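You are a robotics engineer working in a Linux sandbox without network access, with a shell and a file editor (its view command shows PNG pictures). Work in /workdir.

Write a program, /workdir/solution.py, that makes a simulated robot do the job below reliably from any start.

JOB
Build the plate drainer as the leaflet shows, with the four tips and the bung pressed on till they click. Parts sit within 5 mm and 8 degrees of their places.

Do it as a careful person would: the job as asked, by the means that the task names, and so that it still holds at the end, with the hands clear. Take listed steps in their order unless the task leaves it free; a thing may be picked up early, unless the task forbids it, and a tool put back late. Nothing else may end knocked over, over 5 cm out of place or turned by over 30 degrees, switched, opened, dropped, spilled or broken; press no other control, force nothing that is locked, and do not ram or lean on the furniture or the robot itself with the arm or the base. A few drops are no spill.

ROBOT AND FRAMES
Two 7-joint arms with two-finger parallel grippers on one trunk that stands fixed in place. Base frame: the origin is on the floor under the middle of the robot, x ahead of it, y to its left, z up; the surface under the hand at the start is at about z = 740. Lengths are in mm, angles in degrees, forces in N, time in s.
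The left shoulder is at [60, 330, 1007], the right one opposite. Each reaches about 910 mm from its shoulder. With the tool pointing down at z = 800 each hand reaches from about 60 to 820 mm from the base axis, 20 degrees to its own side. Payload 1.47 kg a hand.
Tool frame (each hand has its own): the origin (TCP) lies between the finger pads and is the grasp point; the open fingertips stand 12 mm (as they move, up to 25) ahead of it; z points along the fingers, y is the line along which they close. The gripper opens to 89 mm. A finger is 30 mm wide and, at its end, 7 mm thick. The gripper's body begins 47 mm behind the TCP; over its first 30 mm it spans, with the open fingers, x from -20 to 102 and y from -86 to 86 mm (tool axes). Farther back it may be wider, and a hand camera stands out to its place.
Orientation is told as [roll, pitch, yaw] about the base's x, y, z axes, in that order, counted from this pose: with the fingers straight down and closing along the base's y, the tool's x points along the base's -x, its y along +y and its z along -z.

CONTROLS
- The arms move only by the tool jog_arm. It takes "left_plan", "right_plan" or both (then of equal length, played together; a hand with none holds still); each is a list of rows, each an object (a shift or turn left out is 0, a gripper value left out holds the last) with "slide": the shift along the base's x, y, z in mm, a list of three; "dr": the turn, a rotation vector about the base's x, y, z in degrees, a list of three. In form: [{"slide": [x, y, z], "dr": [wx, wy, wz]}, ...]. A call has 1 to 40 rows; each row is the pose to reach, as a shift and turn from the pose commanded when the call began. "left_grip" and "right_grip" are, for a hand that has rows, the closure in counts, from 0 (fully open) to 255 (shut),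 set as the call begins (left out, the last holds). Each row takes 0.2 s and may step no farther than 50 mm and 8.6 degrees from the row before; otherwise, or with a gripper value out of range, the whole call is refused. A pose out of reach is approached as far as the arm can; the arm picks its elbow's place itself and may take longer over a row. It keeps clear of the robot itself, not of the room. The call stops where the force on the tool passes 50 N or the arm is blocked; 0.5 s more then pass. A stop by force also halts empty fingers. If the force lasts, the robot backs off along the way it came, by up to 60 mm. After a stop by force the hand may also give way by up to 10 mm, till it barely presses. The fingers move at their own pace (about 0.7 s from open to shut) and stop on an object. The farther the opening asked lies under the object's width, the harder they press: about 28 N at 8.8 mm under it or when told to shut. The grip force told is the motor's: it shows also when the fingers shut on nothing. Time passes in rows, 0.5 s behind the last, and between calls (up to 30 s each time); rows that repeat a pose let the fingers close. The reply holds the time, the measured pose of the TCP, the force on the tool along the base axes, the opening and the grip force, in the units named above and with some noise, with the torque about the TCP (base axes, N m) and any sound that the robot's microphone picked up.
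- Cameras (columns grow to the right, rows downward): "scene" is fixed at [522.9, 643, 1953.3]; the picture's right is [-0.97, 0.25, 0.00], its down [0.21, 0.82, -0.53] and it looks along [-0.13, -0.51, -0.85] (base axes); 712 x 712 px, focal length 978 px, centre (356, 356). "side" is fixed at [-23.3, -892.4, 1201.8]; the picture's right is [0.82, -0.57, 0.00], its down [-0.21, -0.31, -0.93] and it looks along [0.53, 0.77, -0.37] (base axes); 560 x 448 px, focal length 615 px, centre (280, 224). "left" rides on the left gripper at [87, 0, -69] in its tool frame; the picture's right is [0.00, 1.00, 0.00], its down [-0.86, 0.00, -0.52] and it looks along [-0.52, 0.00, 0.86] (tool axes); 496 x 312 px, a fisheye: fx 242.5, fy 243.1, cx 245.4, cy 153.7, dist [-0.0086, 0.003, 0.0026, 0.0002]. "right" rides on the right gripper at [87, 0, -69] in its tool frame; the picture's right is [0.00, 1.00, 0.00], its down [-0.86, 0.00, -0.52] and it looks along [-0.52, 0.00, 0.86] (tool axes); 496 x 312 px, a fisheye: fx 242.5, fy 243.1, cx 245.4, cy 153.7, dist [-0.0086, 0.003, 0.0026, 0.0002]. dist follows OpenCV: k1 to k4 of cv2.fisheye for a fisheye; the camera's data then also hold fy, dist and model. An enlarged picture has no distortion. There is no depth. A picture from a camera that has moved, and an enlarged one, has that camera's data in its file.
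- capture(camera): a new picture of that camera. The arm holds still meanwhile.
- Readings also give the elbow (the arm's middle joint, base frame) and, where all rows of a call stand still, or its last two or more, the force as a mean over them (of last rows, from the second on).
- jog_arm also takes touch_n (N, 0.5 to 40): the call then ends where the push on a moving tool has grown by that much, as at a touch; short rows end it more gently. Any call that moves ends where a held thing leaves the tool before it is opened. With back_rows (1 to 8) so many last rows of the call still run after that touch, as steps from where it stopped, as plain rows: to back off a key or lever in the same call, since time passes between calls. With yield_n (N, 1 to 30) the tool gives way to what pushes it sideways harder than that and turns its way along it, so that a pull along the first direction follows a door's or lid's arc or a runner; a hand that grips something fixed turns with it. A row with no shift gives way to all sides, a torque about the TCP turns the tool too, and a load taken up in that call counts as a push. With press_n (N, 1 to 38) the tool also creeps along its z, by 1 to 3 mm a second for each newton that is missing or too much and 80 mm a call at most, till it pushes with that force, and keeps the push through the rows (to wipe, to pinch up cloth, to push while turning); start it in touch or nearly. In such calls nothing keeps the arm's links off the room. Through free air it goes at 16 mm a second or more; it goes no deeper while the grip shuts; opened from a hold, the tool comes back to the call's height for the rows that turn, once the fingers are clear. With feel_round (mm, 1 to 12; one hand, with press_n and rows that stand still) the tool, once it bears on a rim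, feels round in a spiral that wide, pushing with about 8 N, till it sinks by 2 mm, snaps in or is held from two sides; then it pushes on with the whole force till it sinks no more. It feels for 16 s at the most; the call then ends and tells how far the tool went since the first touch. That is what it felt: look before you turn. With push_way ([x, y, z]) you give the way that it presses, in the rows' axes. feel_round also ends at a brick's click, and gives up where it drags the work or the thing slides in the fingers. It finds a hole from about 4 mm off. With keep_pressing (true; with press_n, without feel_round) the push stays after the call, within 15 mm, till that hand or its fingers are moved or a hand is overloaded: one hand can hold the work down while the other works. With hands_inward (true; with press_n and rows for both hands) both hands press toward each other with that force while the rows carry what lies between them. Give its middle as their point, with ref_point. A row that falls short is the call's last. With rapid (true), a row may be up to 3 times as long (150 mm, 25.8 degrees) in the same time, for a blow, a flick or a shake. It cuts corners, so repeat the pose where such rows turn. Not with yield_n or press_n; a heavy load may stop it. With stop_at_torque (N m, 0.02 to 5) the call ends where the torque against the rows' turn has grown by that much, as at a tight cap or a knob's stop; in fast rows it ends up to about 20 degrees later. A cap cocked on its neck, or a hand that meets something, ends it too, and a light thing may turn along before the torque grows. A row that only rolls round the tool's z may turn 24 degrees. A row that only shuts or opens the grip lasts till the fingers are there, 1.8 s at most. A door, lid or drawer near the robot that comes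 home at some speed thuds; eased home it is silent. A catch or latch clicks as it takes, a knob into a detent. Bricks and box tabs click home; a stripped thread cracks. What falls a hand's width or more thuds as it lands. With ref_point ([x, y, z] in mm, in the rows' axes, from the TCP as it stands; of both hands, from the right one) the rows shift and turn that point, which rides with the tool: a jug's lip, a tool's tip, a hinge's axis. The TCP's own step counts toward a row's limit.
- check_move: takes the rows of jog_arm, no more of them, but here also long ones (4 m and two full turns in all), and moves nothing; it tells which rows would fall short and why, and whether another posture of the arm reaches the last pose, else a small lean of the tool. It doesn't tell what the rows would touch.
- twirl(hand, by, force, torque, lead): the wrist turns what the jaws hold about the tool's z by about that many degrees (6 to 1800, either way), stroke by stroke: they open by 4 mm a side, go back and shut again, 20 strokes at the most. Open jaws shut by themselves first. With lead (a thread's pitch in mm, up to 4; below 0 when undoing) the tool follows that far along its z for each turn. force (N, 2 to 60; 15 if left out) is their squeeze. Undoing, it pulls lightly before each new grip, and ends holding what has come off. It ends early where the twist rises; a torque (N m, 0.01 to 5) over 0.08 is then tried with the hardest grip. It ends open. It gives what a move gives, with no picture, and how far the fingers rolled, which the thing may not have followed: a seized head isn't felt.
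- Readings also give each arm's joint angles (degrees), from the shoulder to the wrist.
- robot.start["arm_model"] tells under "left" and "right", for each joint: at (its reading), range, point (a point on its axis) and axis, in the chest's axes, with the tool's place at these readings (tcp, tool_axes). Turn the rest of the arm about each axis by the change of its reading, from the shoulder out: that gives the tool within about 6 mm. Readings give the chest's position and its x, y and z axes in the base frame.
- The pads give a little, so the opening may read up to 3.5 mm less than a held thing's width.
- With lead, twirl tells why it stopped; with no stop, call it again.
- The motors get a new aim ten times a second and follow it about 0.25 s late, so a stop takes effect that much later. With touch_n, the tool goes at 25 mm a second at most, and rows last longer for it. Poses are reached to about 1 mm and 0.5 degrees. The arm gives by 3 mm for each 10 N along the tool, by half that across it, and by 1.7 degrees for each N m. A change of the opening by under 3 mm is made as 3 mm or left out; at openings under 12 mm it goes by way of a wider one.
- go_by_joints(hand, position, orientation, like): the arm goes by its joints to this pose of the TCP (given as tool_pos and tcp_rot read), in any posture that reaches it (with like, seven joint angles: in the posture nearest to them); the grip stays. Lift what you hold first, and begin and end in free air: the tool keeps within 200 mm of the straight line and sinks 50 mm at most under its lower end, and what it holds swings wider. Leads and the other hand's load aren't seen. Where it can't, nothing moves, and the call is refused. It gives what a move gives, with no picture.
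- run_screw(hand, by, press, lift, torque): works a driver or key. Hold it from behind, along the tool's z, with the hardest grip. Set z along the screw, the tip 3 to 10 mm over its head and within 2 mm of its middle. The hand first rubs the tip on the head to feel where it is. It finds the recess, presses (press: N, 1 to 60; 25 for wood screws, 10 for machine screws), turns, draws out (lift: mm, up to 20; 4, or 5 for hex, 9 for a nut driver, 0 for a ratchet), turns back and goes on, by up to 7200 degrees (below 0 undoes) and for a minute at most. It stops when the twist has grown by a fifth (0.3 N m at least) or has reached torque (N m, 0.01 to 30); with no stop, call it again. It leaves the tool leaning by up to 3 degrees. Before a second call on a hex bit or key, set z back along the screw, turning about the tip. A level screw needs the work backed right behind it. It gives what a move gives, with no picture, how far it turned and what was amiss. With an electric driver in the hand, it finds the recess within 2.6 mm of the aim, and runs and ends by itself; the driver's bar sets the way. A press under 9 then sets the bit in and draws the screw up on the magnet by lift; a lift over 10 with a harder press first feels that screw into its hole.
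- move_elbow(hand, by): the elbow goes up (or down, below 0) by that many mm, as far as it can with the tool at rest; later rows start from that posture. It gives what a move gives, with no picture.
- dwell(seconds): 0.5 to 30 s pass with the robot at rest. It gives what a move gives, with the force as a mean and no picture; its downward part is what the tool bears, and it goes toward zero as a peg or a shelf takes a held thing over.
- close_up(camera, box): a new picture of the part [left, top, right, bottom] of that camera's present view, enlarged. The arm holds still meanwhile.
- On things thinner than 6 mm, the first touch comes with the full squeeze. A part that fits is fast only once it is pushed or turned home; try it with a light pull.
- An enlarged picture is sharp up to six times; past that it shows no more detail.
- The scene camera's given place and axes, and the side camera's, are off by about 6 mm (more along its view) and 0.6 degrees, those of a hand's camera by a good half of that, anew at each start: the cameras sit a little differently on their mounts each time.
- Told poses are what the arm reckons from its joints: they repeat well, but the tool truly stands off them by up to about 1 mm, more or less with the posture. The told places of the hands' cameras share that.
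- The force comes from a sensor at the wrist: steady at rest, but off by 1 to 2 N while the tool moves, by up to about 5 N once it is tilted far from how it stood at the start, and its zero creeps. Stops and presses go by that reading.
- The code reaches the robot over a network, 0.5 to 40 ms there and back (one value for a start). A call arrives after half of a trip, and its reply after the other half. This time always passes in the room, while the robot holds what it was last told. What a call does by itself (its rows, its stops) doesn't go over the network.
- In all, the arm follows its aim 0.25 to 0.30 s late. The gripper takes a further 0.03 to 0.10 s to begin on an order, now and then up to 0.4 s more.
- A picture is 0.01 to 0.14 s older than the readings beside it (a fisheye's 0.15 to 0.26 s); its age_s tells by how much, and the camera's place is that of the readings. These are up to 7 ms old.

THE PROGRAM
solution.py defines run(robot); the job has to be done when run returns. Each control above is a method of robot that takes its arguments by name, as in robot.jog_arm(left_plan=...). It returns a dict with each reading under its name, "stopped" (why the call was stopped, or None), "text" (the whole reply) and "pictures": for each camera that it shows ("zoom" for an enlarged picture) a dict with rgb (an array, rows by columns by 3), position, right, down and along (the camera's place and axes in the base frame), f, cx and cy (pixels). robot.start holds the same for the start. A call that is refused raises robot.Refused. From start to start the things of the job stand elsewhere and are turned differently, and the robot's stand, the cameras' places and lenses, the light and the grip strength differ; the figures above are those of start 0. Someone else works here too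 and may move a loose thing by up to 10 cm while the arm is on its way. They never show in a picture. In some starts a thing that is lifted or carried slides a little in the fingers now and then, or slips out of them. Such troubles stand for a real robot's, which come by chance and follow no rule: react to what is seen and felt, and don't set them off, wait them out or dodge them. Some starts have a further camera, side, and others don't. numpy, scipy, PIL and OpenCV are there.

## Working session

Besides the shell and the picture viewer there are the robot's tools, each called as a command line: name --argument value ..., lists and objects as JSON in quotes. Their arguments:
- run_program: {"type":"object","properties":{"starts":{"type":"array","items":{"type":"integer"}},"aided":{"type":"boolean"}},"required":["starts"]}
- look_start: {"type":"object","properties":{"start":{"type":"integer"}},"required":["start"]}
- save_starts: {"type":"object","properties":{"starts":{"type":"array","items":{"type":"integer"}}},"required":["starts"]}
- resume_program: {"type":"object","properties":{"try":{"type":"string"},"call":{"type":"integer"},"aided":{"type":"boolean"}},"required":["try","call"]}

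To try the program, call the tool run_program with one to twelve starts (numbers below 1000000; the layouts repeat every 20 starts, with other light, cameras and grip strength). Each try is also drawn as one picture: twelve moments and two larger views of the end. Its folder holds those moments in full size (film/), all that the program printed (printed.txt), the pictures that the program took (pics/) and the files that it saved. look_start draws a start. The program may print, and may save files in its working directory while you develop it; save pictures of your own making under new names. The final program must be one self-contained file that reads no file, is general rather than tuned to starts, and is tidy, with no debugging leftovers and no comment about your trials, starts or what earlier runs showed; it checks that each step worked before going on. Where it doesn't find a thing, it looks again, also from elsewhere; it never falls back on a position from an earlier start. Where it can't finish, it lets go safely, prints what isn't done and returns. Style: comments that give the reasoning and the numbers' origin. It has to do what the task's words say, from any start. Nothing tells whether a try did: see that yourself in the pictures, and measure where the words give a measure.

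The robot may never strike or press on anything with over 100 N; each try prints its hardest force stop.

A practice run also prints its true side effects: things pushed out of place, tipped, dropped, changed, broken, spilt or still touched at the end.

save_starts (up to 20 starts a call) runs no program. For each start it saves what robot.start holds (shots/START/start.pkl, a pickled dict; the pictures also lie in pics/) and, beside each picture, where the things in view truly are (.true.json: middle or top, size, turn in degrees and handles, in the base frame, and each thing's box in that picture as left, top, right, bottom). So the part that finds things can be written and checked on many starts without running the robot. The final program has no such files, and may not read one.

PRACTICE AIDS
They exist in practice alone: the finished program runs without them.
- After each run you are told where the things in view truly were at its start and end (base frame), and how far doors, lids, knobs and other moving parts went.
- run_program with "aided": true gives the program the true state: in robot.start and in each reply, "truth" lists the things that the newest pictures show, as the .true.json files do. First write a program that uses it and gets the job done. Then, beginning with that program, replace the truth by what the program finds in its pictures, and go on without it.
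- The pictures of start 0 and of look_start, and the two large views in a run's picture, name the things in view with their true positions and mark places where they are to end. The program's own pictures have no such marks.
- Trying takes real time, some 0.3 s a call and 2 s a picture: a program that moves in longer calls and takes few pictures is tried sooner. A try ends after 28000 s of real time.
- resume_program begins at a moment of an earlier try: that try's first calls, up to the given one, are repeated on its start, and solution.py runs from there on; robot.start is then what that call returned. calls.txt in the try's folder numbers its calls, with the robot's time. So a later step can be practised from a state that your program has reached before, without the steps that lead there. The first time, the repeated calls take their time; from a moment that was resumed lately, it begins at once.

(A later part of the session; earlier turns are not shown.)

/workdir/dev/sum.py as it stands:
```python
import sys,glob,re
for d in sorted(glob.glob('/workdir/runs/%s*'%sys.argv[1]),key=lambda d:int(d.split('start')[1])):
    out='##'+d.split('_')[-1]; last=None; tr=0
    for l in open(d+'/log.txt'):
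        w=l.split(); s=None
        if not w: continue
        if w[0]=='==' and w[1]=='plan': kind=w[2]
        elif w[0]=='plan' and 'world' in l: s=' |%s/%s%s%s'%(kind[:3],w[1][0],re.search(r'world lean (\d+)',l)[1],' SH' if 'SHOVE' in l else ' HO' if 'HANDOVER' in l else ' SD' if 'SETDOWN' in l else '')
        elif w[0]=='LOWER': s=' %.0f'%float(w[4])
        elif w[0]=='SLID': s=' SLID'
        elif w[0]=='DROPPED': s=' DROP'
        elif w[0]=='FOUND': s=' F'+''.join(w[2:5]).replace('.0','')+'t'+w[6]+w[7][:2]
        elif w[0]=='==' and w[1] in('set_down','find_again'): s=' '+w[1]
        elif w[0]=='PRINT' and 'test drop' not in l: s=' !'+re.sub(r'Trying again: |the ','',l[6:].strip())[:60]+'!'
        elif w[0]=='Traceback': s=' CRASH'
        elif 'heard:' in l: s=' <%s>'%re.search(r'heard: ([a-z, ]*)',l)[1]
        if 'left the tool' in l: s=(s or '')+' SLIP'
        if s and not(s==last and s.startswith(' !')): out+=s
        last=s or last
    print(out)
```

run_program --starts '[71,73,74,75,76,77,78,79,80,81,82,84]'

```text
start 71: the program ran to its end; ended at 842 s after 665 calls; force stops 0; side effects: none; picture: runs/033_start71/film.png
truly, at the start (base frame, mm): drip base middle [469.0, -84.0, 754.0], turned 85.0 degrees; hoop rail middle [308.0, 24.0, 751.0], turned 88.0 degrees; hoop rail middle [318.0, -232.0, 751.0], turned -88.0 degrees; plate hoop middle [438.0, 174.0, 798.0], turned -3.0 degrees; plate hoop middle [472.0, 172.0, 798.0], turned -3.0 degrees; plate hoop middle [506.0, 170.0, 798.0], turned -3.0 degrees; plate hoop middle [540.0, 168.0, 798.0], turned -3.0 degrees; plate hoop middle [574.0, 166.0, 798.0], turned -3.0 degrees; plate hoop middle [608.0, 165.0, 798.0], turned -3.0 degrees; glass prong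 middle [456.0, -300.0, 801.0], turned -89.0 degrees; glass prong middle [500.0, -299.0, 801.0], turned -89.0 degrees; glass prong middle [544.0, -298.0, 801.0], turned -89.0 degrees; glass prong middle [588.0, -297.0, 801.0], turned -89.0 degrees; cutlery holder middle [558.0, -421.0, 784.0], turned -168.0 degrees; cutlery divider middle [380.0, -405.0, 795.0], turned -94.0 degrees; cutlery divider middle [416.0, -407.0, 795.0], turned -94.0 degrees
truly, at the end (base frame, mm): drip base middle [469.0, -84.0, 754.0], turned 85.0 degrees; hoop rail middle [548.0, -129.0, 758.0], turned 85.0 degrees; hoop rail middle [464.0, -121.0, 758.0], turned -95.0 degrees; plate hoop middle [499.0, -199.0, 801.0], turned -95.0 degrees; plate hoop middle [502.0, -172.0, 801.0], turned -95.0 degrees; plate hoop middle [505.0, -140.0, 801.0], turned 85.0 degrees; plate hoop middle [507.0, -110.0, 801.0], turned 85.0 degrees; plate hoop middle [510.0, -80.0, 801.0], turned 85.0 degrees; plate hoop middle [512.0, -52.0, 801.0], turned 85.0 degrees; glass prong middle [389.0, -209.0, 804.0], turned -65.0 degrees; glass prong middle [395.0, -145.0, 804.0], turned -50.0 degrees; glass prong middle [401.0, -82.0, 804.0], turned -52.0 degrees; glass prong middle [406.0, -18.0, 804.0], turned -50.0 degrees; cutlery holder middle [515.0, 29.0, 791.0], turned -95.0 degrees; cutlery divider middle [501.0, 30.0, 802.0], turned 85.0 degrees; cutlery divider middle [530.0, 27.0, 802.0], turned 84.0 degrees
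The plate drainer is built.

start 73: the program ran to its end; ended at 967 s after 743 calls; force stops 0; side effects: none; picture: runs/033_start73/film.png
truly, at the start (base frame, mm): drip base middle [558.0, 5.0, 754.0], turned -93.0 degrees; hoop rail middle [377.0, 149.0, 751.0], turned -95.0 degrees; hoop rail middle [362.0, -117.0, 751.0], turned -74.0 degrees; plate hoop middle [458.0, 280.0, 798.0], turned 0.0 degrees; plate hoop middle [492.0, 280.0, 798.0], turned 0.0 degrees; plate hoop middle [526.0, 280.0, 798.0], turned 0.0 degrees; plate hoop middle [560.0, 280.0, 798.0], turned 0.0 degrees; plate hoop middle [594.0, 280.0, 798.0], turned 0.0 degrees; plate hoop middle [628.0, 280.0, 798.0], turned 0.0 degrees; glass prong middle [479.0, -203.0, 801.0], turned -89.0 degrees; glass prong middle [523.0, -202.0, 801.0], turned -89.0 degrees; glass prong middle [567.0, -202.0, 801.0], turned -89.0 degrees; glass prong middle [611.0, -201.0, 801.0], turned -89.0 degrees; cutlery holder middle [756.0, -268.0, 784.0], turned 29.0 degrees; cutlery divider middle [576.0, -280.0, 795.0], turned -105.0 degrees; cutlery divider middle [611.0, -289.0, 795.0], turned -105.0 degrees
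truly, at the end (base frame, mm): drip base middle [558.0, 4.0, 754.0], turned -93.0 degrees; hoop rail middle [478.0, 47.0, 758.0], turned -93.0 degrees; hoop rail middle [562.0, 42.0, 758.0], turned -93.0 degrees; plate hoop middle [517.0, -31.0, 801.0], turned 87.0 degrees; plate hoop middle [518.0, 2.0, 801.0], turned 87.0 degrees; plate hoop middle [519.0, 30.0, 801.0], turned 87.0 degrees; plate hoop middle [521.0, 60.0, 801.0], turned 87.0 degrees; plate hoop middle [525.0, 118.0, 801.0], turned 87.0 degrees; plate hoop middle [522.0, 92.0, 801.0], turned 87.0 degrees; glass prong middle [632.0, 133.0, 804.0], turned -96.0 degrees; glass prong middle [629.0, 69.0, 804.0], turned -34.0 degrees; glass prong middle [627.0, 5.0, 804.0], turned -33.0 degrees; glass prong middle [623.0, -59.0, 804.0], turned -78.0 degrees; cutlery holder middle [518.0, -111.0, 791.0], turned 87.0 degrees; cutlery divider middle [503.0, -110.0, 802.0], turned -92.0 degrees; cutlery divider middle [532.0, -112.0, 802.0], turned -92.0 degrees
The plate drainer is built.

start 74: the program ran to its end; ended at 793 s after 606 calls; force stops 0; side effects: none; picture: runs/033_start74/film.png
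truly, at the start (base frame, mm): drip base middle [480.0, 122.0, 754.0], turned -93.0 degrees; hoop rail middle [305.0, 256.0, 751.0], turned -90.0 degrees; hoop rail middle [317.0, -66.0, 751.0], turned -93.0 degrees; plate hoop middle [370.0, 397.0, 798.0], turned -9.0 degrees; plate hoop middle [403.0, 392.0, 798.0], turned -9.0 degrees; plate hoop middle [437.0, 387.0, 798.0], turned -9.0 degrees; plate hoop middle [470.0, 382.0, 798.0], turned -9.0 degrees; plate hoop middle [504.0, 377.0, 798.0], turned -9.0 degrees; plate hoop middle [538.0, 372.0, 798.0], turned -9.0 degrees; glass prong middle [403.0, -91.0, 801.0], turned -94.0 degrees; glass prong middle [447.0, -94.0, 801.0], turned -94.0 degrees; glass prong middle [490.0, -97.0, 801.0], turned -94.0 degrees; glass prong middle [534.0, -100.0, 801.0], turned -94.0 degrees; cutlery holder middle [635.0, -191.0, 784.0], turned 155.0 degrees; cutlery divider middle [379.0, -177.0, 795.0], turned -94.0 degrees; cutlery divider middle [415.0, -180.0, 795.0], turned -94.0 degrees
truly, at the end (base frame, mm): drip base middle [480.0, 122.0, 754.0], turned -93.0 degrees; hoop rail middle [400.0, 164.0, 758.0], turned -93.0 degrees; hoop rail middle [484.0, 160.0, 758.0], turned -93.0 degrees; plate hoop middle [446.0, 237.0, 801.0], turned -93.0 degrees; plate hoop middle [445.0, 207.0, 801.0], turned -93.0 degrees; plate hoop middle [443.0, 177.0, 801.0], turned -93.0 degrees; plate hoop middle [441.0, 149.0, 801.0], turned -93.0 degrees; plate hoop middle [440.0, 117.0, 801.0], turned -92.0 degrees; plate hoop middle [438.0, 87.0, 801.0], turned -93.0 degrees; glass prong middle [554.0, 250.0, 804.0], turned -63.0 degrees; glass prong middle [551.0, 187.0, 804.0], turned -78.0 degrees; glass prong middle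 [548.0, 123.0, 804.0], turned -77.0 degrees; glass prong middle [544.0, 59.0, 804.0], turned -78.0 degrees; cutlery holder middle [438.0, 8.0, 791.0], turned 88.0 degrees; cutlery divider middle [452.0, 7.0, 802.0], turned -92.0 degrees; cutlery divider middle [423.0, 9.0, 802.0], turned -92.0 degrees
The plate drainer is built.

start 75: the program ran to its end; ended at 1201 s after 785 calls; force stops 0; side effects: none; picture: runs/033_start75/film.png
truly, at the start (base frame, mm): drip base middle [432.0, 69.0, 754.0], turned -98.0 degrees; hoop rail middle [223.0, 95.0, 751.0], turned -90.0 degrees; hoop rail middle [269.0, -21.0, 751.0], turned -87.0 degrees; plate hoop middle [350.0, 321.0, 798.0], turned -1.0 degrees; plate hoop middle [384.0, 320.0, 798.0], turned -1.0 degrees; plate hoop middle [418.0, 319.0, 798.0], turned -1.0 degrees; plate hoop middle [452.0, 318.0, 798.0], turned -1.0 degrees; plate hoop middle [486.0, 318.0, 798.0], turned -1.0 degrees; plate hoop middle [520.0, 317.0, 798.0], turned -1.0 degrees; glass prong middle [376.0, -143.0, 801.0], turned -95.0 degrees; glass prong middle [420.0, -147.0, 801.0], turned -95.0 degrees; glass prong middle [463.0, -151.0, 801.0], turned -95.0 degrees; glass prong middle [507.0, -156.0, 801.0], turned -95.0 degrees; cutlery holder middle [532.0, -297.0, 784.0], turned -38.0 degrees; cutlery divider middle [303.0, -260.0, 795.0], turned -86.0 degrees; cutlery divider middle [339.0, -257.0, 795.0], turned -86.0 degrees
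truly, at the end (base frame, mm): drip base middle [432.0, 69.0, 754.0], turned -98.0 degrees; hoop rail middle [439.0, 106.0, 758.0], turned -98.0 degrees; hoop rail middle [356.0, 118.0, 758.0], turned -98.0 degrees; plate hoop middle [408.0, 186.0, 801.0], turned -98.0 degrees; plate hoop middle [403.0, 157.0, 801.0], turned 83.0 degrees; plate hoop middle [400.0, 127.0, 801.0], turned 83.0 degrees; plate hoop middle [396.0, 98.0, 801.0], turned 83.0 degrees; plate hoop middle [392.0, 67.0, 801.0], turned 82.0 degrees; plate hoop middle [388.0, 38.0, 801.0], turned 82.0 degrees; glass prong middle [516.0, 192.0, 804.0], turned -83.0 degrees; glass prong middle [508.0, 128.0, 804.0], turned -83.0 degrees; glass prong middle [499.0, 65.0, 804.0], turned -98.0 degrees; glass prong middle [491.0, 1.0, 804.0], turned -82.0 degrees; cutlery holder middle [492.0, -300.0, 768.0], turned -167.0 degrees; cutlery divider middle [303.0, -260.0, 795.0], turned -86.0 degrees; cutlery divider middle [339.0, -257.0, 795.0], turned -86.0 degrees
Stopped: the fingers did not shut on the holder. Not put in: 1 x holder, 2 x divider

start 76: the program ran to its end; ended at 770 s after 597 calls; force stops 0; side effects: none; picture: runs/033_start76/film.png
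truly, at the start (base frame, mm): drip base middle [554.0, 2.0, 754.0], turned -92.0 degrees; hoop rail middle [391.0, 121.0, 751.0], turned -97.0 degrees; hoop rail middle [386.0, -140.0, 751.0], turned 97.0 degrees; plate hoop middle [458.0, 280.0, 798.0], turned 0.0 degrees; plate hoop middle [492.0, 280.0, 798.0], turned 0.0 degrees; plate hoop middle [526.0, 280.0, 798.0], turned 0.0 degrees; plate hoop middle [560.0, 280.0, 798.0], turned 0.0 degrees; plate hoop middle [594.0, 280.0, 798.0], turned 0.0 degrees; plate hoop middle [628.0, 280.0, 798.0], turned 0.0 degrees; glass prong middle [533.0, -218.0, 801.0], turned -90.0 degrees; glass prong middle [577.0, -218.0, 801.0], turned -90.0 degrees; glass prong middle [621.0, -218.0, 801.0], turned -90.0 degrees; glass prong middle [665.0, -218.0, 801.0], turned -90.0 degrees; cutlery holder middle [792.0, -261.0, 784.0], turned 73.0 degrees; cutlery divider middle [520.0, -298.0, 795.0], turned -101.0 degrees; cutlery divider middle [555.0, -305.0, 795.0], turned -101.0 degrees
truly, at the end (base frame, mm): drip base middle [555.0, 2.0, 754.0], turned -92.0 degrees; hoop rail middle [475.0, 43.0, 758.0], turned -92.0 degrees; hoop rail middle [558.0, 40.0, 758.0], turned 88.0 degrees; plate hoop middle [513.0, -34.0, 801.0], turned 88.0 degrees; plate hoop middle [515.0, -3.0, 801.0], turned 88.0 degrees; plate hoop middle [516.0, 28.0, 801.0], turned 88.0 degrees; plate hoop middle [518.0, 56.0, 801.0], turned 88.0 degrees; plate hoop middle [518.0, 88.0, 801.0], turned 88.0 degrees; plate hoop middle [520.0, 114.0, 801.0], turned 88.0 degrees; glass prong middle [628.0, 131.0, 804.0], turned -109.0 degrees; glass prong middle [622.0, 3.0, 804.0], turned -32.0 degrees; glass prong middle [620.0, -61.0, 804.0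], turned -77.0 degrees; glass prong middle [625.0, 67.0, 804.0], turned -47.0 degrees; cutlery holder middle [514.0, -114.0, 791.0], turned 88.0 degrees; cutlery divider middle [499.0, -113.0, 802.0], turned -92.0 degrees; cutlery divider middle [528.0, -114.0, 802.0], turned -92.0 degrees
The plate drainer is built.

start 77: the program ran to its end; ended at 739 s after 571 calls; force stops 0; side effects: none; picture: runs/033_start77/film.png
truly, at the start (base frame, mm): drip base middle [557.0, -82.0, 754.0], turned -96.0 degrees; hoop rail middle [386.0, 85.0, 751.0], turned -99.0 degrees; hoop rail middle [341.0, -250.0, 751.0], turned -96.0 degrees; plate hoop middle [458.0, 196.0, 798.0], turned -4.0 degrees; plate hoop middle [492.0, 193.0, 798.0], turned -4.0 degrees; plate hoop middle [526.0, 191.0, 798.0], turned -4.0 degrees; plate hoop middle [560.0, 188.0, 798.0], turned -4.0 degrees; plate hoop middle [593.0, 186.0, 798.0], turned -4.0 degrees; plate hoop middle [627.0, 183.0, 798.0], turned -4.0 degrees; glass prong middle [563.0, -303.0, 801.0], turned -85.0 degrees; glass prong middle [607.0, -299.0, 801.0], turned -85.0 degrees; glass prong middle [651.0, -295.0, 801.0], turned -85.0 degrees; glass prong middle [695.0, -291.0, 801.0], turned -85.0 degrees; cutlery holder middle [634.0, -396.0, 784.0], turned 37.0 degrees; cutlery divider middle [431.0, -399.0, 795.0], turned -91.0 degrees; cutlery divider middle [467.0, -400.0, 795.0], turned -91.0 degrees
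truly, at the end (base frame, mm): drip base middle [557.0, -82.0, 754.0], turned -96.0 degrees; hoop rail middle [563.0, -44.0, 758.0], turned -95.0 degrees; hoop rail middle [479.0, -36.0, 758.0], turned -95.0 degrees; plate hoop middle [514.0, -115.0, 801.0], turned 84.0 degrees; plate hoop middle [517.0, -85.0, 801.0], turned 85.0 degrees; plate hoop middle [520.0, -55.0, 801.0], turned 84.0 degrees; plate hoop middle [523.0, -24.0, 801.0], turned 85.0 degrees; plate hoop middle [526.0, 3.0, 801.0], turned 85.0 degrees; plate hoop middle [529.0, 34.0, 801.0], turned 85.0 degrees; glass prong middle [619.0, -149.0, 804.0], turned -65.0 degrees; glass prong middle [625.0, -85.0, 804.0], turned -66.0 degrees; glass prong middle [631.0, -21.0, 804.0], turned -80.0 degrees; glass prong middle [638.0, 42.0, 804.0], turned -67.0 degrees; cutlery holder middle [510.0, -195.0, 791.0], turned 84.0 degrees; cutlery divider middle [525.0, -196.0, 802.0], turned 84.0 degrees; cutlery divider middle [494.0, -193.0, 802.0], turned 84.0 degrees
The plate drainer is built.

start 78: the program ran to its end; ended at 996 s after 751 calls; force stops 0; side effects: none; picture: runs/033_start78/film.png
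truly, at the start (base frame, mm): drip base middle [485.0, 49.0, 754.0], turned -90.0 degrees; hoop rail middle [314.0, 280.0, 751.0], turned -98.0 degrees; hoop rail middle [277.0, -57.0, 751.0], turned -85.0 degrees; plate hoop middle [404.0, 357.0, 798.0], turned 5.0 degrees; plate hoop middle [437.0, 360.0, 798.0], turned 5.0 degrees; plate hoop middle [471.0, 363.0, 798.0], turned 5.0 degrees; plate hoop middle [505.0, 366.0, 798.0], turned 5.0 degrees; plate hoop middle [539.0, 369.0, 798.0], turned 5.0 degrees; plate hoop middle [573.0, 373.0, 798.0], turned 5.0 degrees; glass prong middle [397.0, -155.0, 801.0], turned -90.0 degrees; glass prong middle [441.0, -155.0, 801.0], turned -90.0 degrees; glass prong middle [485.0, -155.0, 801.0], turned -90.0 degrees; glass prong middle [529.0, -155.0, 801.0], turned -90.0 degrees; cutlery holder middle [652.0, -204.0, 784.0], turned 123.0 degrees; cutlery divider middle [466.0, -247.0, 795.0], turned -80.0 degrees; cutlery divider middle [501.0, -240.0, 795.0], turned -80.0 degrees
truly, at the end (base frame, mm): drip base middle [485.0, 49.0, 754.0], turned -90.0 degrees; hoop rail middle [404.0, 88.0, 758.0], turned -90.0 degrees; hoop rail middle [488.0, 88.0, 758.0], turned -90.0 degrees; plate hoop middle [446.0, 163.0, 801.0], turned 90.0 degrees; plate hoop middle [446.0, 131.0, 801.0], turned 90.0 degrees; plate hoop middle [446.0, 105.0, 801.0], turned 90.0 degrees; plate hoop middle [446.0, 73.0, 801.0], turned 90.0 degrees; plate hoop middle [446.0, 41.0, 801.0], turned 90.0 degrees; plate hoop middle [446.0, 13.0, 801.0], turned 90.0 degrees; glass prong middle [553.0, 181.0, 804.0], turned -75.0 degrees; glass prong middle [553.0, 118.0, 804.0], turned -90.0 degrees; glass prong middle [553.0, -11.0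, 804.0], turned -75.0 degrees; glass prong middle [553.0, 54.0, 804.0], turned -60.0 degrees; cutlery holder middle [449.0, -67.0, 791.0], turned 90.0 degrees; cutlery divider middle [434.0, -68.0, 802.0], turned -89.0 degrees; cutlery divider middle [464.0, -68.0, 802.0], turned -90.0 degrees
The plate drainer is built.

start 79: the program ran to its end; ended at 737 s after 574 calls; force stops 0; side effects: none; picture: runs/033_start79/film.png
truly, at the start (base frame, mm): drip base middle [502.0, -95.0, 754.0], turned -89.0 degrees; hoop rail middle [283.0, -26.0, 751.0], turned -88.0 degrees; hoop rail middle [314.0, -295.0, 751.0], turned 114.0 degrees; plate hoop middle [432.0, 193.0, 798.0], turned 2.0 degrees; plate hoop middle [466.0, 194.0, 798.0], turned 2.0 degrees; plate hoop middle [500.0, 195.0, 798.0], turned 2.0 degrees; plate hoop middle [534.0, 197.0, 798.0], turned 2.0 degrees; plate hoop middle [568.0, 198.0, 798.0], turned 2.0 degrees; plate hoop middle [602.0, 199.0, 798.0], turned 2.0 degrees; glass prong middle [438.0, -307.0, 801.0], turned -90.0 degrees; glass prong middle [482.0, -308.0, 801.0], turned -90.0 degrees; glass prong middle [526.0, -308.0, 801.0], turned -90.0 degrees; glass prong middle [570.0, -308.0, 801.0], turned -90.0 degrees; cutlery holder middle [545.0, -446.0, 784.0], turned 68.0 degrees; cutlery divider middle [401.0, -401.0, 795.0], turned -89.0 degrees; cutlery divider middle [437.0, -400.0, 795.0], turned -89.0 degrees
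truly, at the end (base frame, mm): drip base middle [502.0, -95.0, 754.0], turned -89.0 degrees; hoop rail middle [504.0, -56.0, 758.0], turned -89.0 degrees; hoop rail middle [420.0, -57.0, 758.0], turned 91.0 degrees; plate hoop middle [463.0, -132.0, 801.0], turned 91.0 degrees; plate hoop middle [463.0, -102.0, 801.0], turned 91.0 degrees; plate hoop middle [463.0, -72.0, 801.0], turned 91.0 degrees; plate hoop middle [462.0, -42.0, 801.0], turned 91.0 degrees; plate hoop middle [461.0, -12.0, 801.0], turned 91.0 degrees; plate hoop middle [460.0, 19.0, 801.0], turned 91.0 degrees; glass prong middle [571.0, -153.0, 804.0], turned -74.0 degrees; glass prong middle [570.0, -90.0, 804.0], turned -59.0 degrees; glass prong middle [570.0, -26.0, 804.0], turned -58.0 degrees; glass prong middle [569.0, 38.0, 804.0], turned -75.0 degrees; cutlery holder middle [469.0, -212.0, 791.0], turned 91.0 degrees; cutlery divider middle [484.0, -213.0, 802.0], turned 91.0 degrees; cutlery divider middle [454.0, -212.0, 802.0], turned 91.0 degrees
The plate drainer is built.

start 80: the program ran to its end; ended at 917 s after 714 calls; force stops 0; side effects: none; picture: runs/033_start80/film.png
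truly, at the start (base frame, mm): drip base middle [445.0, -97.0, 754.0], turned -85.0 degrees; hoop rail middle [281.0, 15.0, 751.0], turned -87.0 degrees; hoop rail middle [266.0, -236.0, 751.0], turned 107.0 degrees; plate hoop middle [333.0, 203.0, 798.0], turned -5.0 degrees; plate hoop middle [367.0, 200.0, 798.0], turned -5.0 degrees; plate hoop middle [400.0, 198.0, 798.0], turned -5.0 degrees; plate hoop middle [434.0, 195.0, 798.0], turned -5.0 degrees; plate hoop middle [468.0, 192.0, 798.0], turned -5.0 degrees; plate hoop middle [502.0, 189.0, 798.0], turned -5.0 degrees; glass prong middle [386.0, -320.0, 801.0], turned -88.0 degrees; glass prong middle [430.0, -319.0, 801.0], turned -88.0 degrees; glass prong middle [474.0, -317.0, 801.0], turned -88.0 degrees; glass prong middle [518.0, -316.0, 801.0], turned -88.0 degrees; cutlery holder middle [628.0, -349.0, 784.0], turned -64.0 degrees; cutlery divider middle [447.0, -400.0, 795.0], turned -93.0 degrees; cutlery divider middle [483.0, -402.0, 795.0], turned -93.0 degrees
truly, at the end (base frame, mm): drip base middle [445.0, -97.0, 754.0], turned -85.0 degrees; hoop rail middle [444.0, -59.0, 758.0], turned -85.0 degrees; hoop rail middle [361.0, -65.0, 758.0], turned 95.0 degrees; plate hoop middle [402.0, -48.0, 801.0], turned -86.0 degrees; plate hoop middle [399.0, -17.0, 801.0], turned -86.0 degrees; plate hoop middle [397.0, 13.0, 801.0], turned -86.0 degrees; plate hoop middle [404.0, -78.0, 801.0], turned 94.0 degrees; plate hoop middle [407.0, -107.0, 801.0], turned 95.0 degrees; plate hoop middle [409.0, -137.0, 801.0], turned 94.0 degrees; glass prong middle [518.0, -152.0, 804.0], turned -71.0 degrees; glass prong middle [513.0, -88.0, 804.0], turned -55.0 degrees; glass prong middle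 [508.0, -24.0, 804.0], turned -55.0 degrees; glass prong middle [502.0, 40.0, 804.0], turned -55.0 degrees; cutlery holder middle [419.0, -216.0, 791.0], turned -86.0 degrees; cutlery divider middle [404.0, -218.0, 802.0], turned 94.0 degrees; cutlery divider middle [434.0, -216.0, 802.0], turned 94.0 degrees
The plate drainer is built.

start 81: the program ran to its end; ended at 736 s after 566 calls; force stops 0; side effects: none; picture: runs/033_start81/film.png
truly, at the start (base frame, mm): drip base middle [437.0, 37.0, 754.0], turned -91.0 degrees; hoop rail middle [285.0, 153.0, 751.0], turned -91.0 degrees; hoop rail middle [273.0, -89.0, 751.0], turned -92.0 degrees; plate hoop middle [358.0, 275.0, 798.0], turned 3.0 degrees; plate hoop middle [392.0, 277.0, 798.0], turned 3.0 degrees; plate hoop middle [426.0, 278.0, 798.0], turned 3.0 degrees; plate hoop middle [460.0, 280.0, 798.0], turned 3.0 degrees; plate hoop middle [494.0, 282.0, 798.0], turned 3.0 degrees; plate hoop middle [528.0, 283.0, 798.0], turned 3.0 degrees; glass prong middle [362.0, -176.0, 801.0], turned -92.0 degrees; glass prong middle [406.0, -177.0, 801.0], turned -92.0 degrees; glass prong middle [450.0, -179.0, 801.0], turned -92.0 degrees; glass prong middle [494.0, -181.0, 801.0], turned -92.0 degrees; cutlery holder middle [620.0, -354.0, 784.0], turned 6.0 degrees; cutlery divider middle [492.0, -268.0, 795.0], turned -104.0 degrees; cutlery divider middle [527.0, -277.0, 795.0], turned -104.0 degrees
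truly, at the end (base frame, mm): drip base middle [437.0, 37.0, 754.0], turned -91.0 degrees; hoop rail middle [439.0, 75.0, 758.0], turned -91.0 degrees; hoop rail middle [355.0, 76.0, 758.0], turned -91.0 degrees; plate hoop middle [398.0, 148.0, 801.0], turned -91.0 degrees; plate hoop middle [398.0, 120.0, 801.0], turned 89.0 degrees; plate hoop middle [397.0, 90.0, 801.0], turned 89.0 degrees; plate hoop middle [397.0, 61.0, 801.0], turned 89.0 degrees; plate hoop middle [397.0, 30.0, 801.0], turned 90.0 degrees; plate hoop middle [397.0, 0.0, 801.0], turned 89.0 degrees; glass prong middle [506.0, 168.0, 804.0], turned -75.0 degrees; glass prong middle [506.0, 104.0, 804.0], turned -91.0 degrees; glass prong middle [504.0, -24.0, 804.0], turned -90.0 degrees; glass prong middle [505.0, 40.0, 804.0], turned -61.0 degrees; cutlery holder middle [400.0, -78.0, 791.0], turned 89.0 degrees; cutlery divider middle [384.0, -78.0, 802.0], turned -91.0 degrees; cutlery divider middle [416.0, -79.0, 802.0], turned -91.0 degrees
The plate drainer is built.

start 82: the program ran to its end; ended at 737 s after 581 calls; force stops 0; side effects: none; picture: runs/033_start82/film.png
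truly, at the start (base frame, mm): drip base middle [583.0, -93.0, 754.0], turned -89.0 degrees; hoop rail middle [379.0, 16.0, 751.0], turned -93.0 degrees; hoop rail middle [354.0, -247.0, 751.0], turned -107.0 degrees; plate hoop middle [468.0, 151.0, 798.0], turned 7.0 degrees; plate hoop middle [502.0, 155.0, 798.0], turned 7.0 degrees; plate hoop middle [536.0, 159.0, 798.0], turned 7.0 degrees; plate hoop middle [570.0, 163.0, 798.0], turned 7.0 degrees; plate hoop middle [603.0, 167.0, 798.0], turned 7.0 degrees; plate hoop middle [637.0, 171.0, 798.0], turned 7.0 degrees; glass prong middle [502.0, -312.0, 801.0], turned -88.0 degrees; glass prong middle [546.0, -311.0, 801.0], turned -88.0 degrees; glass prong middle [590.0, -310.0, 801.0], turned -88.0 degrees; glass prong middle [634.0, -308.0, 801.0], turned -88.0 degrees; cutlery holder middle [744.0, -403.0, 784.0], turned -177.0 degrees; cutlery divider middle [458.0, -408.0, 795.0], turned -75.0 degrees; cutlery divider middle [493.0, -399.0, 795.0], turned -75.0 degrees
truly, at the end (base frame, mm): drip base middle [583.0, -93.0, 754.0], turned -89.0 degrees; hoop rail middle [585.0, -55.0, 758.0], turned -89.0 degrees; hoop rail middle [501.0, -56.0, 758.0], turned -89.0 degrees; plate hoop middle [544.0, -132.0, 801.0], turned -89.0 degrees; plate hoop middle [544.0, -100.0, 801.0], turned -89.0 degrees; plate hoop middle [544.0, -70.0, 801.0], turned 91.0 degrees; plate hoop middle [544.0, -40.0, 801.0], turned 91.0 degrees; plate hoop middle [543.0, -12.0, 801.0], turned 91.0 degrees; plate hoop middle [543.0, 20.0, 801.0], turned 91.0 degrees; glass prong middle [651.0, -24.0, 804.0], turned -14.0 degrees; glass prong middle [652.0, -152.0, 804.0], turned -59.0 degrees; glass prong middle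 [651.0, -88.0, 804.0], turned -59.0 degrees; glass prong middle [650.0, 40.0, 804.0], turned -44.0 degrees; cutlery holder middle [548.0, -209.0, 791.0], turned -89.0 degrees; cutlery divider middle [532.0, -209.0, 802.0], turned 91.0 degrees; cutlery divider middle [562.0, -209.0, 802.0], turned 91.0 degrees
The plate drainer is built.

start 84: the program ran to its end; ended at 737 s after 580 calls; force stops 0; side effects: none; picture: runs/033_start84/film.png
truly, at the start (base frame, mm): drip base middle [468.0, 17.0, 754.0], turned -87.0 degrees; hoop rail middle [273.0, 136.0, 751.0], turned -88.0 degrees; hoop rail middle [264.0, -120.0, 751.0], turned -100.0 degrees; plate hoop middle [389.0, 289.0, 798.0], turned -3.0 degrees; plate hoop middle [423.0, 287.0, 798.0], turned -3.0 degrees; plate hoop middle [457.0, 285.0, 798.0], turned -3.0 degrees; plate hoop middle [491.0, 284.0, 798.0], turned -3.0 degrees; plate hoop middle [525.0, 282.0, 798.0], turned -3.0 degrees; plate hoop middle [559.0, 280.0, 798.0], turned -3.0 degrees; glass prong middle [406.0, -213.0, 801.0], turned -88.0 degrees; glass prong middle [450.0, -211.0, 801.0], turned -88.0 degrees; glass prong middle [494.0, -209.0, 801.0], turned -88.0 degrees; glass prong middle [538.0, -207.0, 801.0], turned -88.0 degrees; cutlery holder middle [681.0, -219.0, 784.0], turned 106.0 degrees; cutlery divider middle [361.0, -315.0, 795.0], turned -83.0 degrees; cutlery divider middle [397.0, -311.0, 795.0], turned -83.0 degrees
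truly, at the end (base frame, mm): drip base middle [468.0, 17.0, 754.0], turned -87.0 degrees; hoop rail middle [469.0, 55.0, 758.0], turned -87.0 degrees; hoop rail middle [385.0, 51.0, 758.0], turned -87.0 degrees; plate hoop middle [423.0, 129.0, 801.0], turned 93.0 degrees; plate hoop middle [425.0, 98.0, 801.0], turned 92.0 degrees; plate hoop middle [426.0, 68.0, 801.0], turned 92.0 degrees; plate hoop middle [427.0, 39.0, 801.0], turned 93.0 degrees; plate hoop middle [429.0, 8.0, 801.0], turned 93.0 degrees; plate hoop middle [430.0, -21.0, 801.0], turned 93.0 degrees; glass prong middle [530.0, 152.0, 804.0], turned -87.0 degrees; glass prong middle [539.0, -39.0, 804.0], turned -72.0 degrees; glass prong middle [536.0, 24.0, 804.0], turned -72.0 degrees; glass prong middle [533.0, 88.0, 804.0], turned -57.0 degrees; cutlery holder middle [437.0, -100.0, 791.0], turned 93.0 degrees; cutlery divider middle [453.0, -99.0, 802.0], turned -87.0 degrees; cutlery divider middle [423.0, -101.0, 802.0], turned 93.0 degrees
The plate drainer is built.
```

```bash
cd /workdir; python3 dev/sum.py 033; ls runs/033_start75 | head -30; grep -n "plan holder" runs/033_start75/log.txt | head
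```

```text
##start71 |rai/r0 -0 |rai/l0 -0 |hoo/r0 0 |hoo/r0 16 15 -3 |hoo/l0 -0 |hoo/l0 -1 |hoo/l0 -0 |hoo/l0 0 |bun/l15 8 <snap> |pro/r0 0 |pro/r0 -0 |pro/r0 -1 |pro/r0 -0 |tip/r0 8 <snap> |tip/l0 8 <snap> |tip/l0 8 <snap> |tip/l15 8 <snap> |hol/r0 12 -1 |div/r0 8 8 8 F[529,30,798]t1fa |div/r1 81 81 81 81 81 81 85 81 1 |div/r0 1 !The plate drainer is built.!
##start73 |rai/l0 0 |rai/r0 1 |hoo/l0 -0 |hoo/l0 -1 |hoo/l0 -1 |hoo/l0 -0 |hoo/l0 SLIP SLIP !left hand did not arrive (stopped in row 5 (left hand): held! SLIP F[594,279,796]t0fa |hoo/l0 SLIP SLIP !left hand did not arrive (stopped in row 3 (left hand): held! SLIP F[593,280,795]t0st |hoo/l0 0 |hoo/l0 14 -2 |bun/l15 9 8 9 8 <snap> |pro/l12 1 |pro/l12 20 -0 |pro/r12 20 -0 |pro/r0 1 |tip/l0 8 <snap> |tip/l0 7 <snap> |tip/l15 8 <snap> |tip/l15 SLIP SLIP !left hand did not arrive (stopped in row 18 (left hand): hel! SLIP F[481,215,749]t1st |tip/r8 SD set_down F[390,77,749]t1st |tip/r1 8 <snap> |hol/r15 -0 |div/r0 80 0 |div/r0 0 !The plate drainer is built.!
##start74 |rai/l0 0 |rai/r0 -0 |hoo/l0 -0 |hoo/l0 -0 |hoo/l0 0 |hoo/l0 -1 |hoo/l0 -0 |hoo/l0 0 |bun/r0 8 <snap> |pro/l0 0 |pro/l0 -0 |pro/l0 -1 |pro/r0 20 -0 |tip/l0 9 <snap> |tip/r12 !fingers did not shut on tip.! F[239,129,749]t1st |tip/r11 8 <snap> |tip/l15 8 <snap> |tip/r32 7 <snap> |hol/r0 -0 |div/r0 0 |div/l0 0 !The plate drainer is built.!
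##start75 |rai/r0 -0 |rai/r0 15 0 |hoo/l0 22 0 |hoo/l0 1 |hoo/l0 0 |hoo/l0 -1 |hoo/l0 16 -3 |hoo/r12 22 1 |bun/l0 9 <snap> |pro/l0 0 |pro/l0 -0 |pro/l0 -0 |pro/r0 -0 |tip/l0 7 <snap> |tip/l0 6 <snap> |tip/l15 7 <snap> |tip/r24 7 <snap> |hol/r0 SLIP SLIP !right hand did not arrive (stopped in row 12 (right hand): h! SLIP F[481,-265,769]t89fa |hol/r23 HO !fingers did not shut on holder.! F[483,-269,769]t89fa |hol/r23 HO !fingers did not shut on holder.! F[485,-275,769]t89fa |hol/l15 HO !fingers did not shut on holder.! F[487,-279,769]t89fa |hol/l15 HO !fingers did not shut on holder.! F[490,-283,769]t89fa |hol/r23 HO !fingers did not shut on holder.! F[491,-289,769]t89fa |hol/r15 HO !fingers did not shut on holder.! F[492,-294,768]t90fa |hol/r15 HO !fingers met something on their way to holder.! F[492,-294,769]t91fa |hol/r15 HO !Stopped: fingers did not shut on holder. Not put in: 1 x hol!
##start76 |rai/l0 0 |rai/r0 16 -0 |hoo/l0 0 |hoo/l0 -1 |hoo/l0 -0 |hoo/l0 -0 |hoo/l0 -0 |hoo/l0 1 |bun/r0 9 <snap> |pro/l12 1 |pro/r12 19 -1 |pro/r12 -0 |pro/r0 -0 |tip/l0 9 8 <snap> |tip/r12 7 <snap> |tip/r12 8 <snap> |tip/r24 8 <snap> |hol/r15 14 14 14 0 |div/r0 -1 |div/r0 0 !The plate drainer is built.!
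##start77 |rai/r0 -0 |rai/l0 0 |hoo/l0 -0 |hoo/l0 -1 |hoo/l0 -0 |hoo/l0 -0 |hoo/l0 -0 |hoo/l0 0 |bun/r0 9 <snap> |pro/r12 -0 |pro/r0 -0 |pro/r0 -0 |pro/r0 -0 |tip/r12 8 <snap> |tip/r12 9 7 <snap> |tip/r0 8 <snap> |tip/r24 8 <snap> |hol/r0 -0 |div/r0 84 -0 |div/r0 -0 !The plate drainer is built.!
##start78 |rai/l0 -0 |rai/r0 -0 |hoo/l0 -0 |hoo/l0 16 -4 |hoo/l0 -3 |hoo/l0 -0 |hoo/l0 -0 |hoo/l0 0 |bun/l15 8 <snap> |pro/l0 0 |pro/l0 20 0 |pro/r0 19 -0 |pro/r0 -0 |tip/r12 SLIP SLIP !right hand did not arrive (stopped in row 12 (right hand): h! SLIP F[409,219,748]t93fa |tip/r20 HO 11 11 8 <snap> |tip/l15 8 <snap> |tip/l15 8 <snap> |tip/l15 8 <snap> |hol/r0 14 14 14 14 14 14 13 1 |div/r0 89 89 89 92 92 92 92 92 92 92 92 91 83 83 83 80 0 |div/r0 80 0 !The plate drainer is built.!
##start79 |rai/l0 0 |rai/l0 0 |hoo/l0 -1 |hoo/l0 -1 |hoo/l0 -0 |hoo/l0 -0 |hoo/l0 -0 |hoo/l0 -0 |bun/r0 9 <snap> |pro/r0 1 |pro/r0 -0 |pro/r0 0 |pro/r0 -0 |tip/r0 10 8 <snap> |tip/r0 7 <snap> |tip/r0 7 <snap> |tip/r12 8 <snap> |hol/r0 14 14 14 -0 |div/r0 -0 |div/r0 0 !The plate drainer is built.!
##start80 |rai/r0 !rail had been moved.! F[272,-33,751]t0st |rai/l0 -0 |rai/l0 0 |hoo/l0 -0 |hoo/l0 -1 |hoo/l0 -0 |hoo/r0 0 |hoo/r0 0 |hoo/r0 -0 |bun/r15 9 <snap> |pro/r0 0 |pro/r0 0 |pro/r0 1 |pro/r0 0 |tip/l0 7 <snap> |tip/l0 7 <snap> |tip/l0 7 <snap> |tip/r15 7 <snap> |hol/r0 15 15 15 13 13 13 12 12 12 12 13 13 13 13 13 0 |div/r0 86 87 83 82 87 87 86 -0 |div/r0 SLIP SLIP !right hand did not arrive (stopped in row 5 (right hand): he! SLIP F[483,-401,794]t180fa |div/r0 -0 !The plate drainer is built.!
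##start81 |rai/r0 0 |rai/l0 1 |hoo/l0 0 |hoo/l0 -0 |hoo/l0 -0 |hoo/l0 -0 |hoo/l0 0 |hoo/r0 2 |bun/r15 9 <snap> |pro/l0 0 |pro/l0 -0 |pro/r0 0 |pro/r0 -0 |tip/l0 6 <snap> |tip/l15 7 <snap> |tip/r12 8 <snap> |tip/r24 8 <snap> |hol/r0 -0 |div/r0 84 -0 |div/r0 0 !The plate drainer is built.!
##start82 |rai/r0 -0 |rai/l0 0 |hoo/r0 -1 |hoo/r0 -0 |hoo/l0 -1 |hoo/l0 -0 |hoo/l0 0 |hoo/l0 22 22 0 |bun/r15 8 <snap> |pro/r12 0 |pro/r12 -0 |pro/r0 0 |pro/r0 -0 |tip/r12 7 <snap> |tip/l12 7 <snap> |tip/r12 8 <snap> |tip/r0 8 <snap> |hol/r15 -1 |div/r0 0 |div/r0 0 !The plate drainer is built.!
##start84 |rai/r0 -0 |rai/l0 1 |hoo/l0 0 |hoo/l0 -0 |hoo/l0 -0 |hoo/l0 -1 |hoo/l0 -0 |hoo/l0 -0 |bun/l0 9 8 <snap> |pro/l0 0 |pro/r0 0 |pro/r0 -0 |pro/r0 0 |tip/r12 8 <snap> |tip/r0 7 <snap> |tip/r12 8 <snap> |tip/r24 7 <snap> |hol/r0 13 0 |div/r0 84 84 80 0 |div/l15 84 80 0 !The plate drainer is built.!
calls.txt
film
film.png
fits.pks
log.txt
pics
printed.txt
snaps.pks
solution.py
v000.png
v001.png
v002.png
v003.png
v004.png
v005.png
v006.png
v007.png
v008.png
v009.png
v010.png
v011.png
v012.png
v013.png
v014.png
v015.png
v016.png
v017.png
v018.png
v019.png
v020.png
717:== plan holder t=622
777:== plan holder t=664
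824:== plan holder t=733
874:== plan holder t=811
923:== plan holder t=890
973:== plan holder t=966
1019:== plan holder t=1028
1065:== plan holder t=1089
1107:== plan holder t=1160
```

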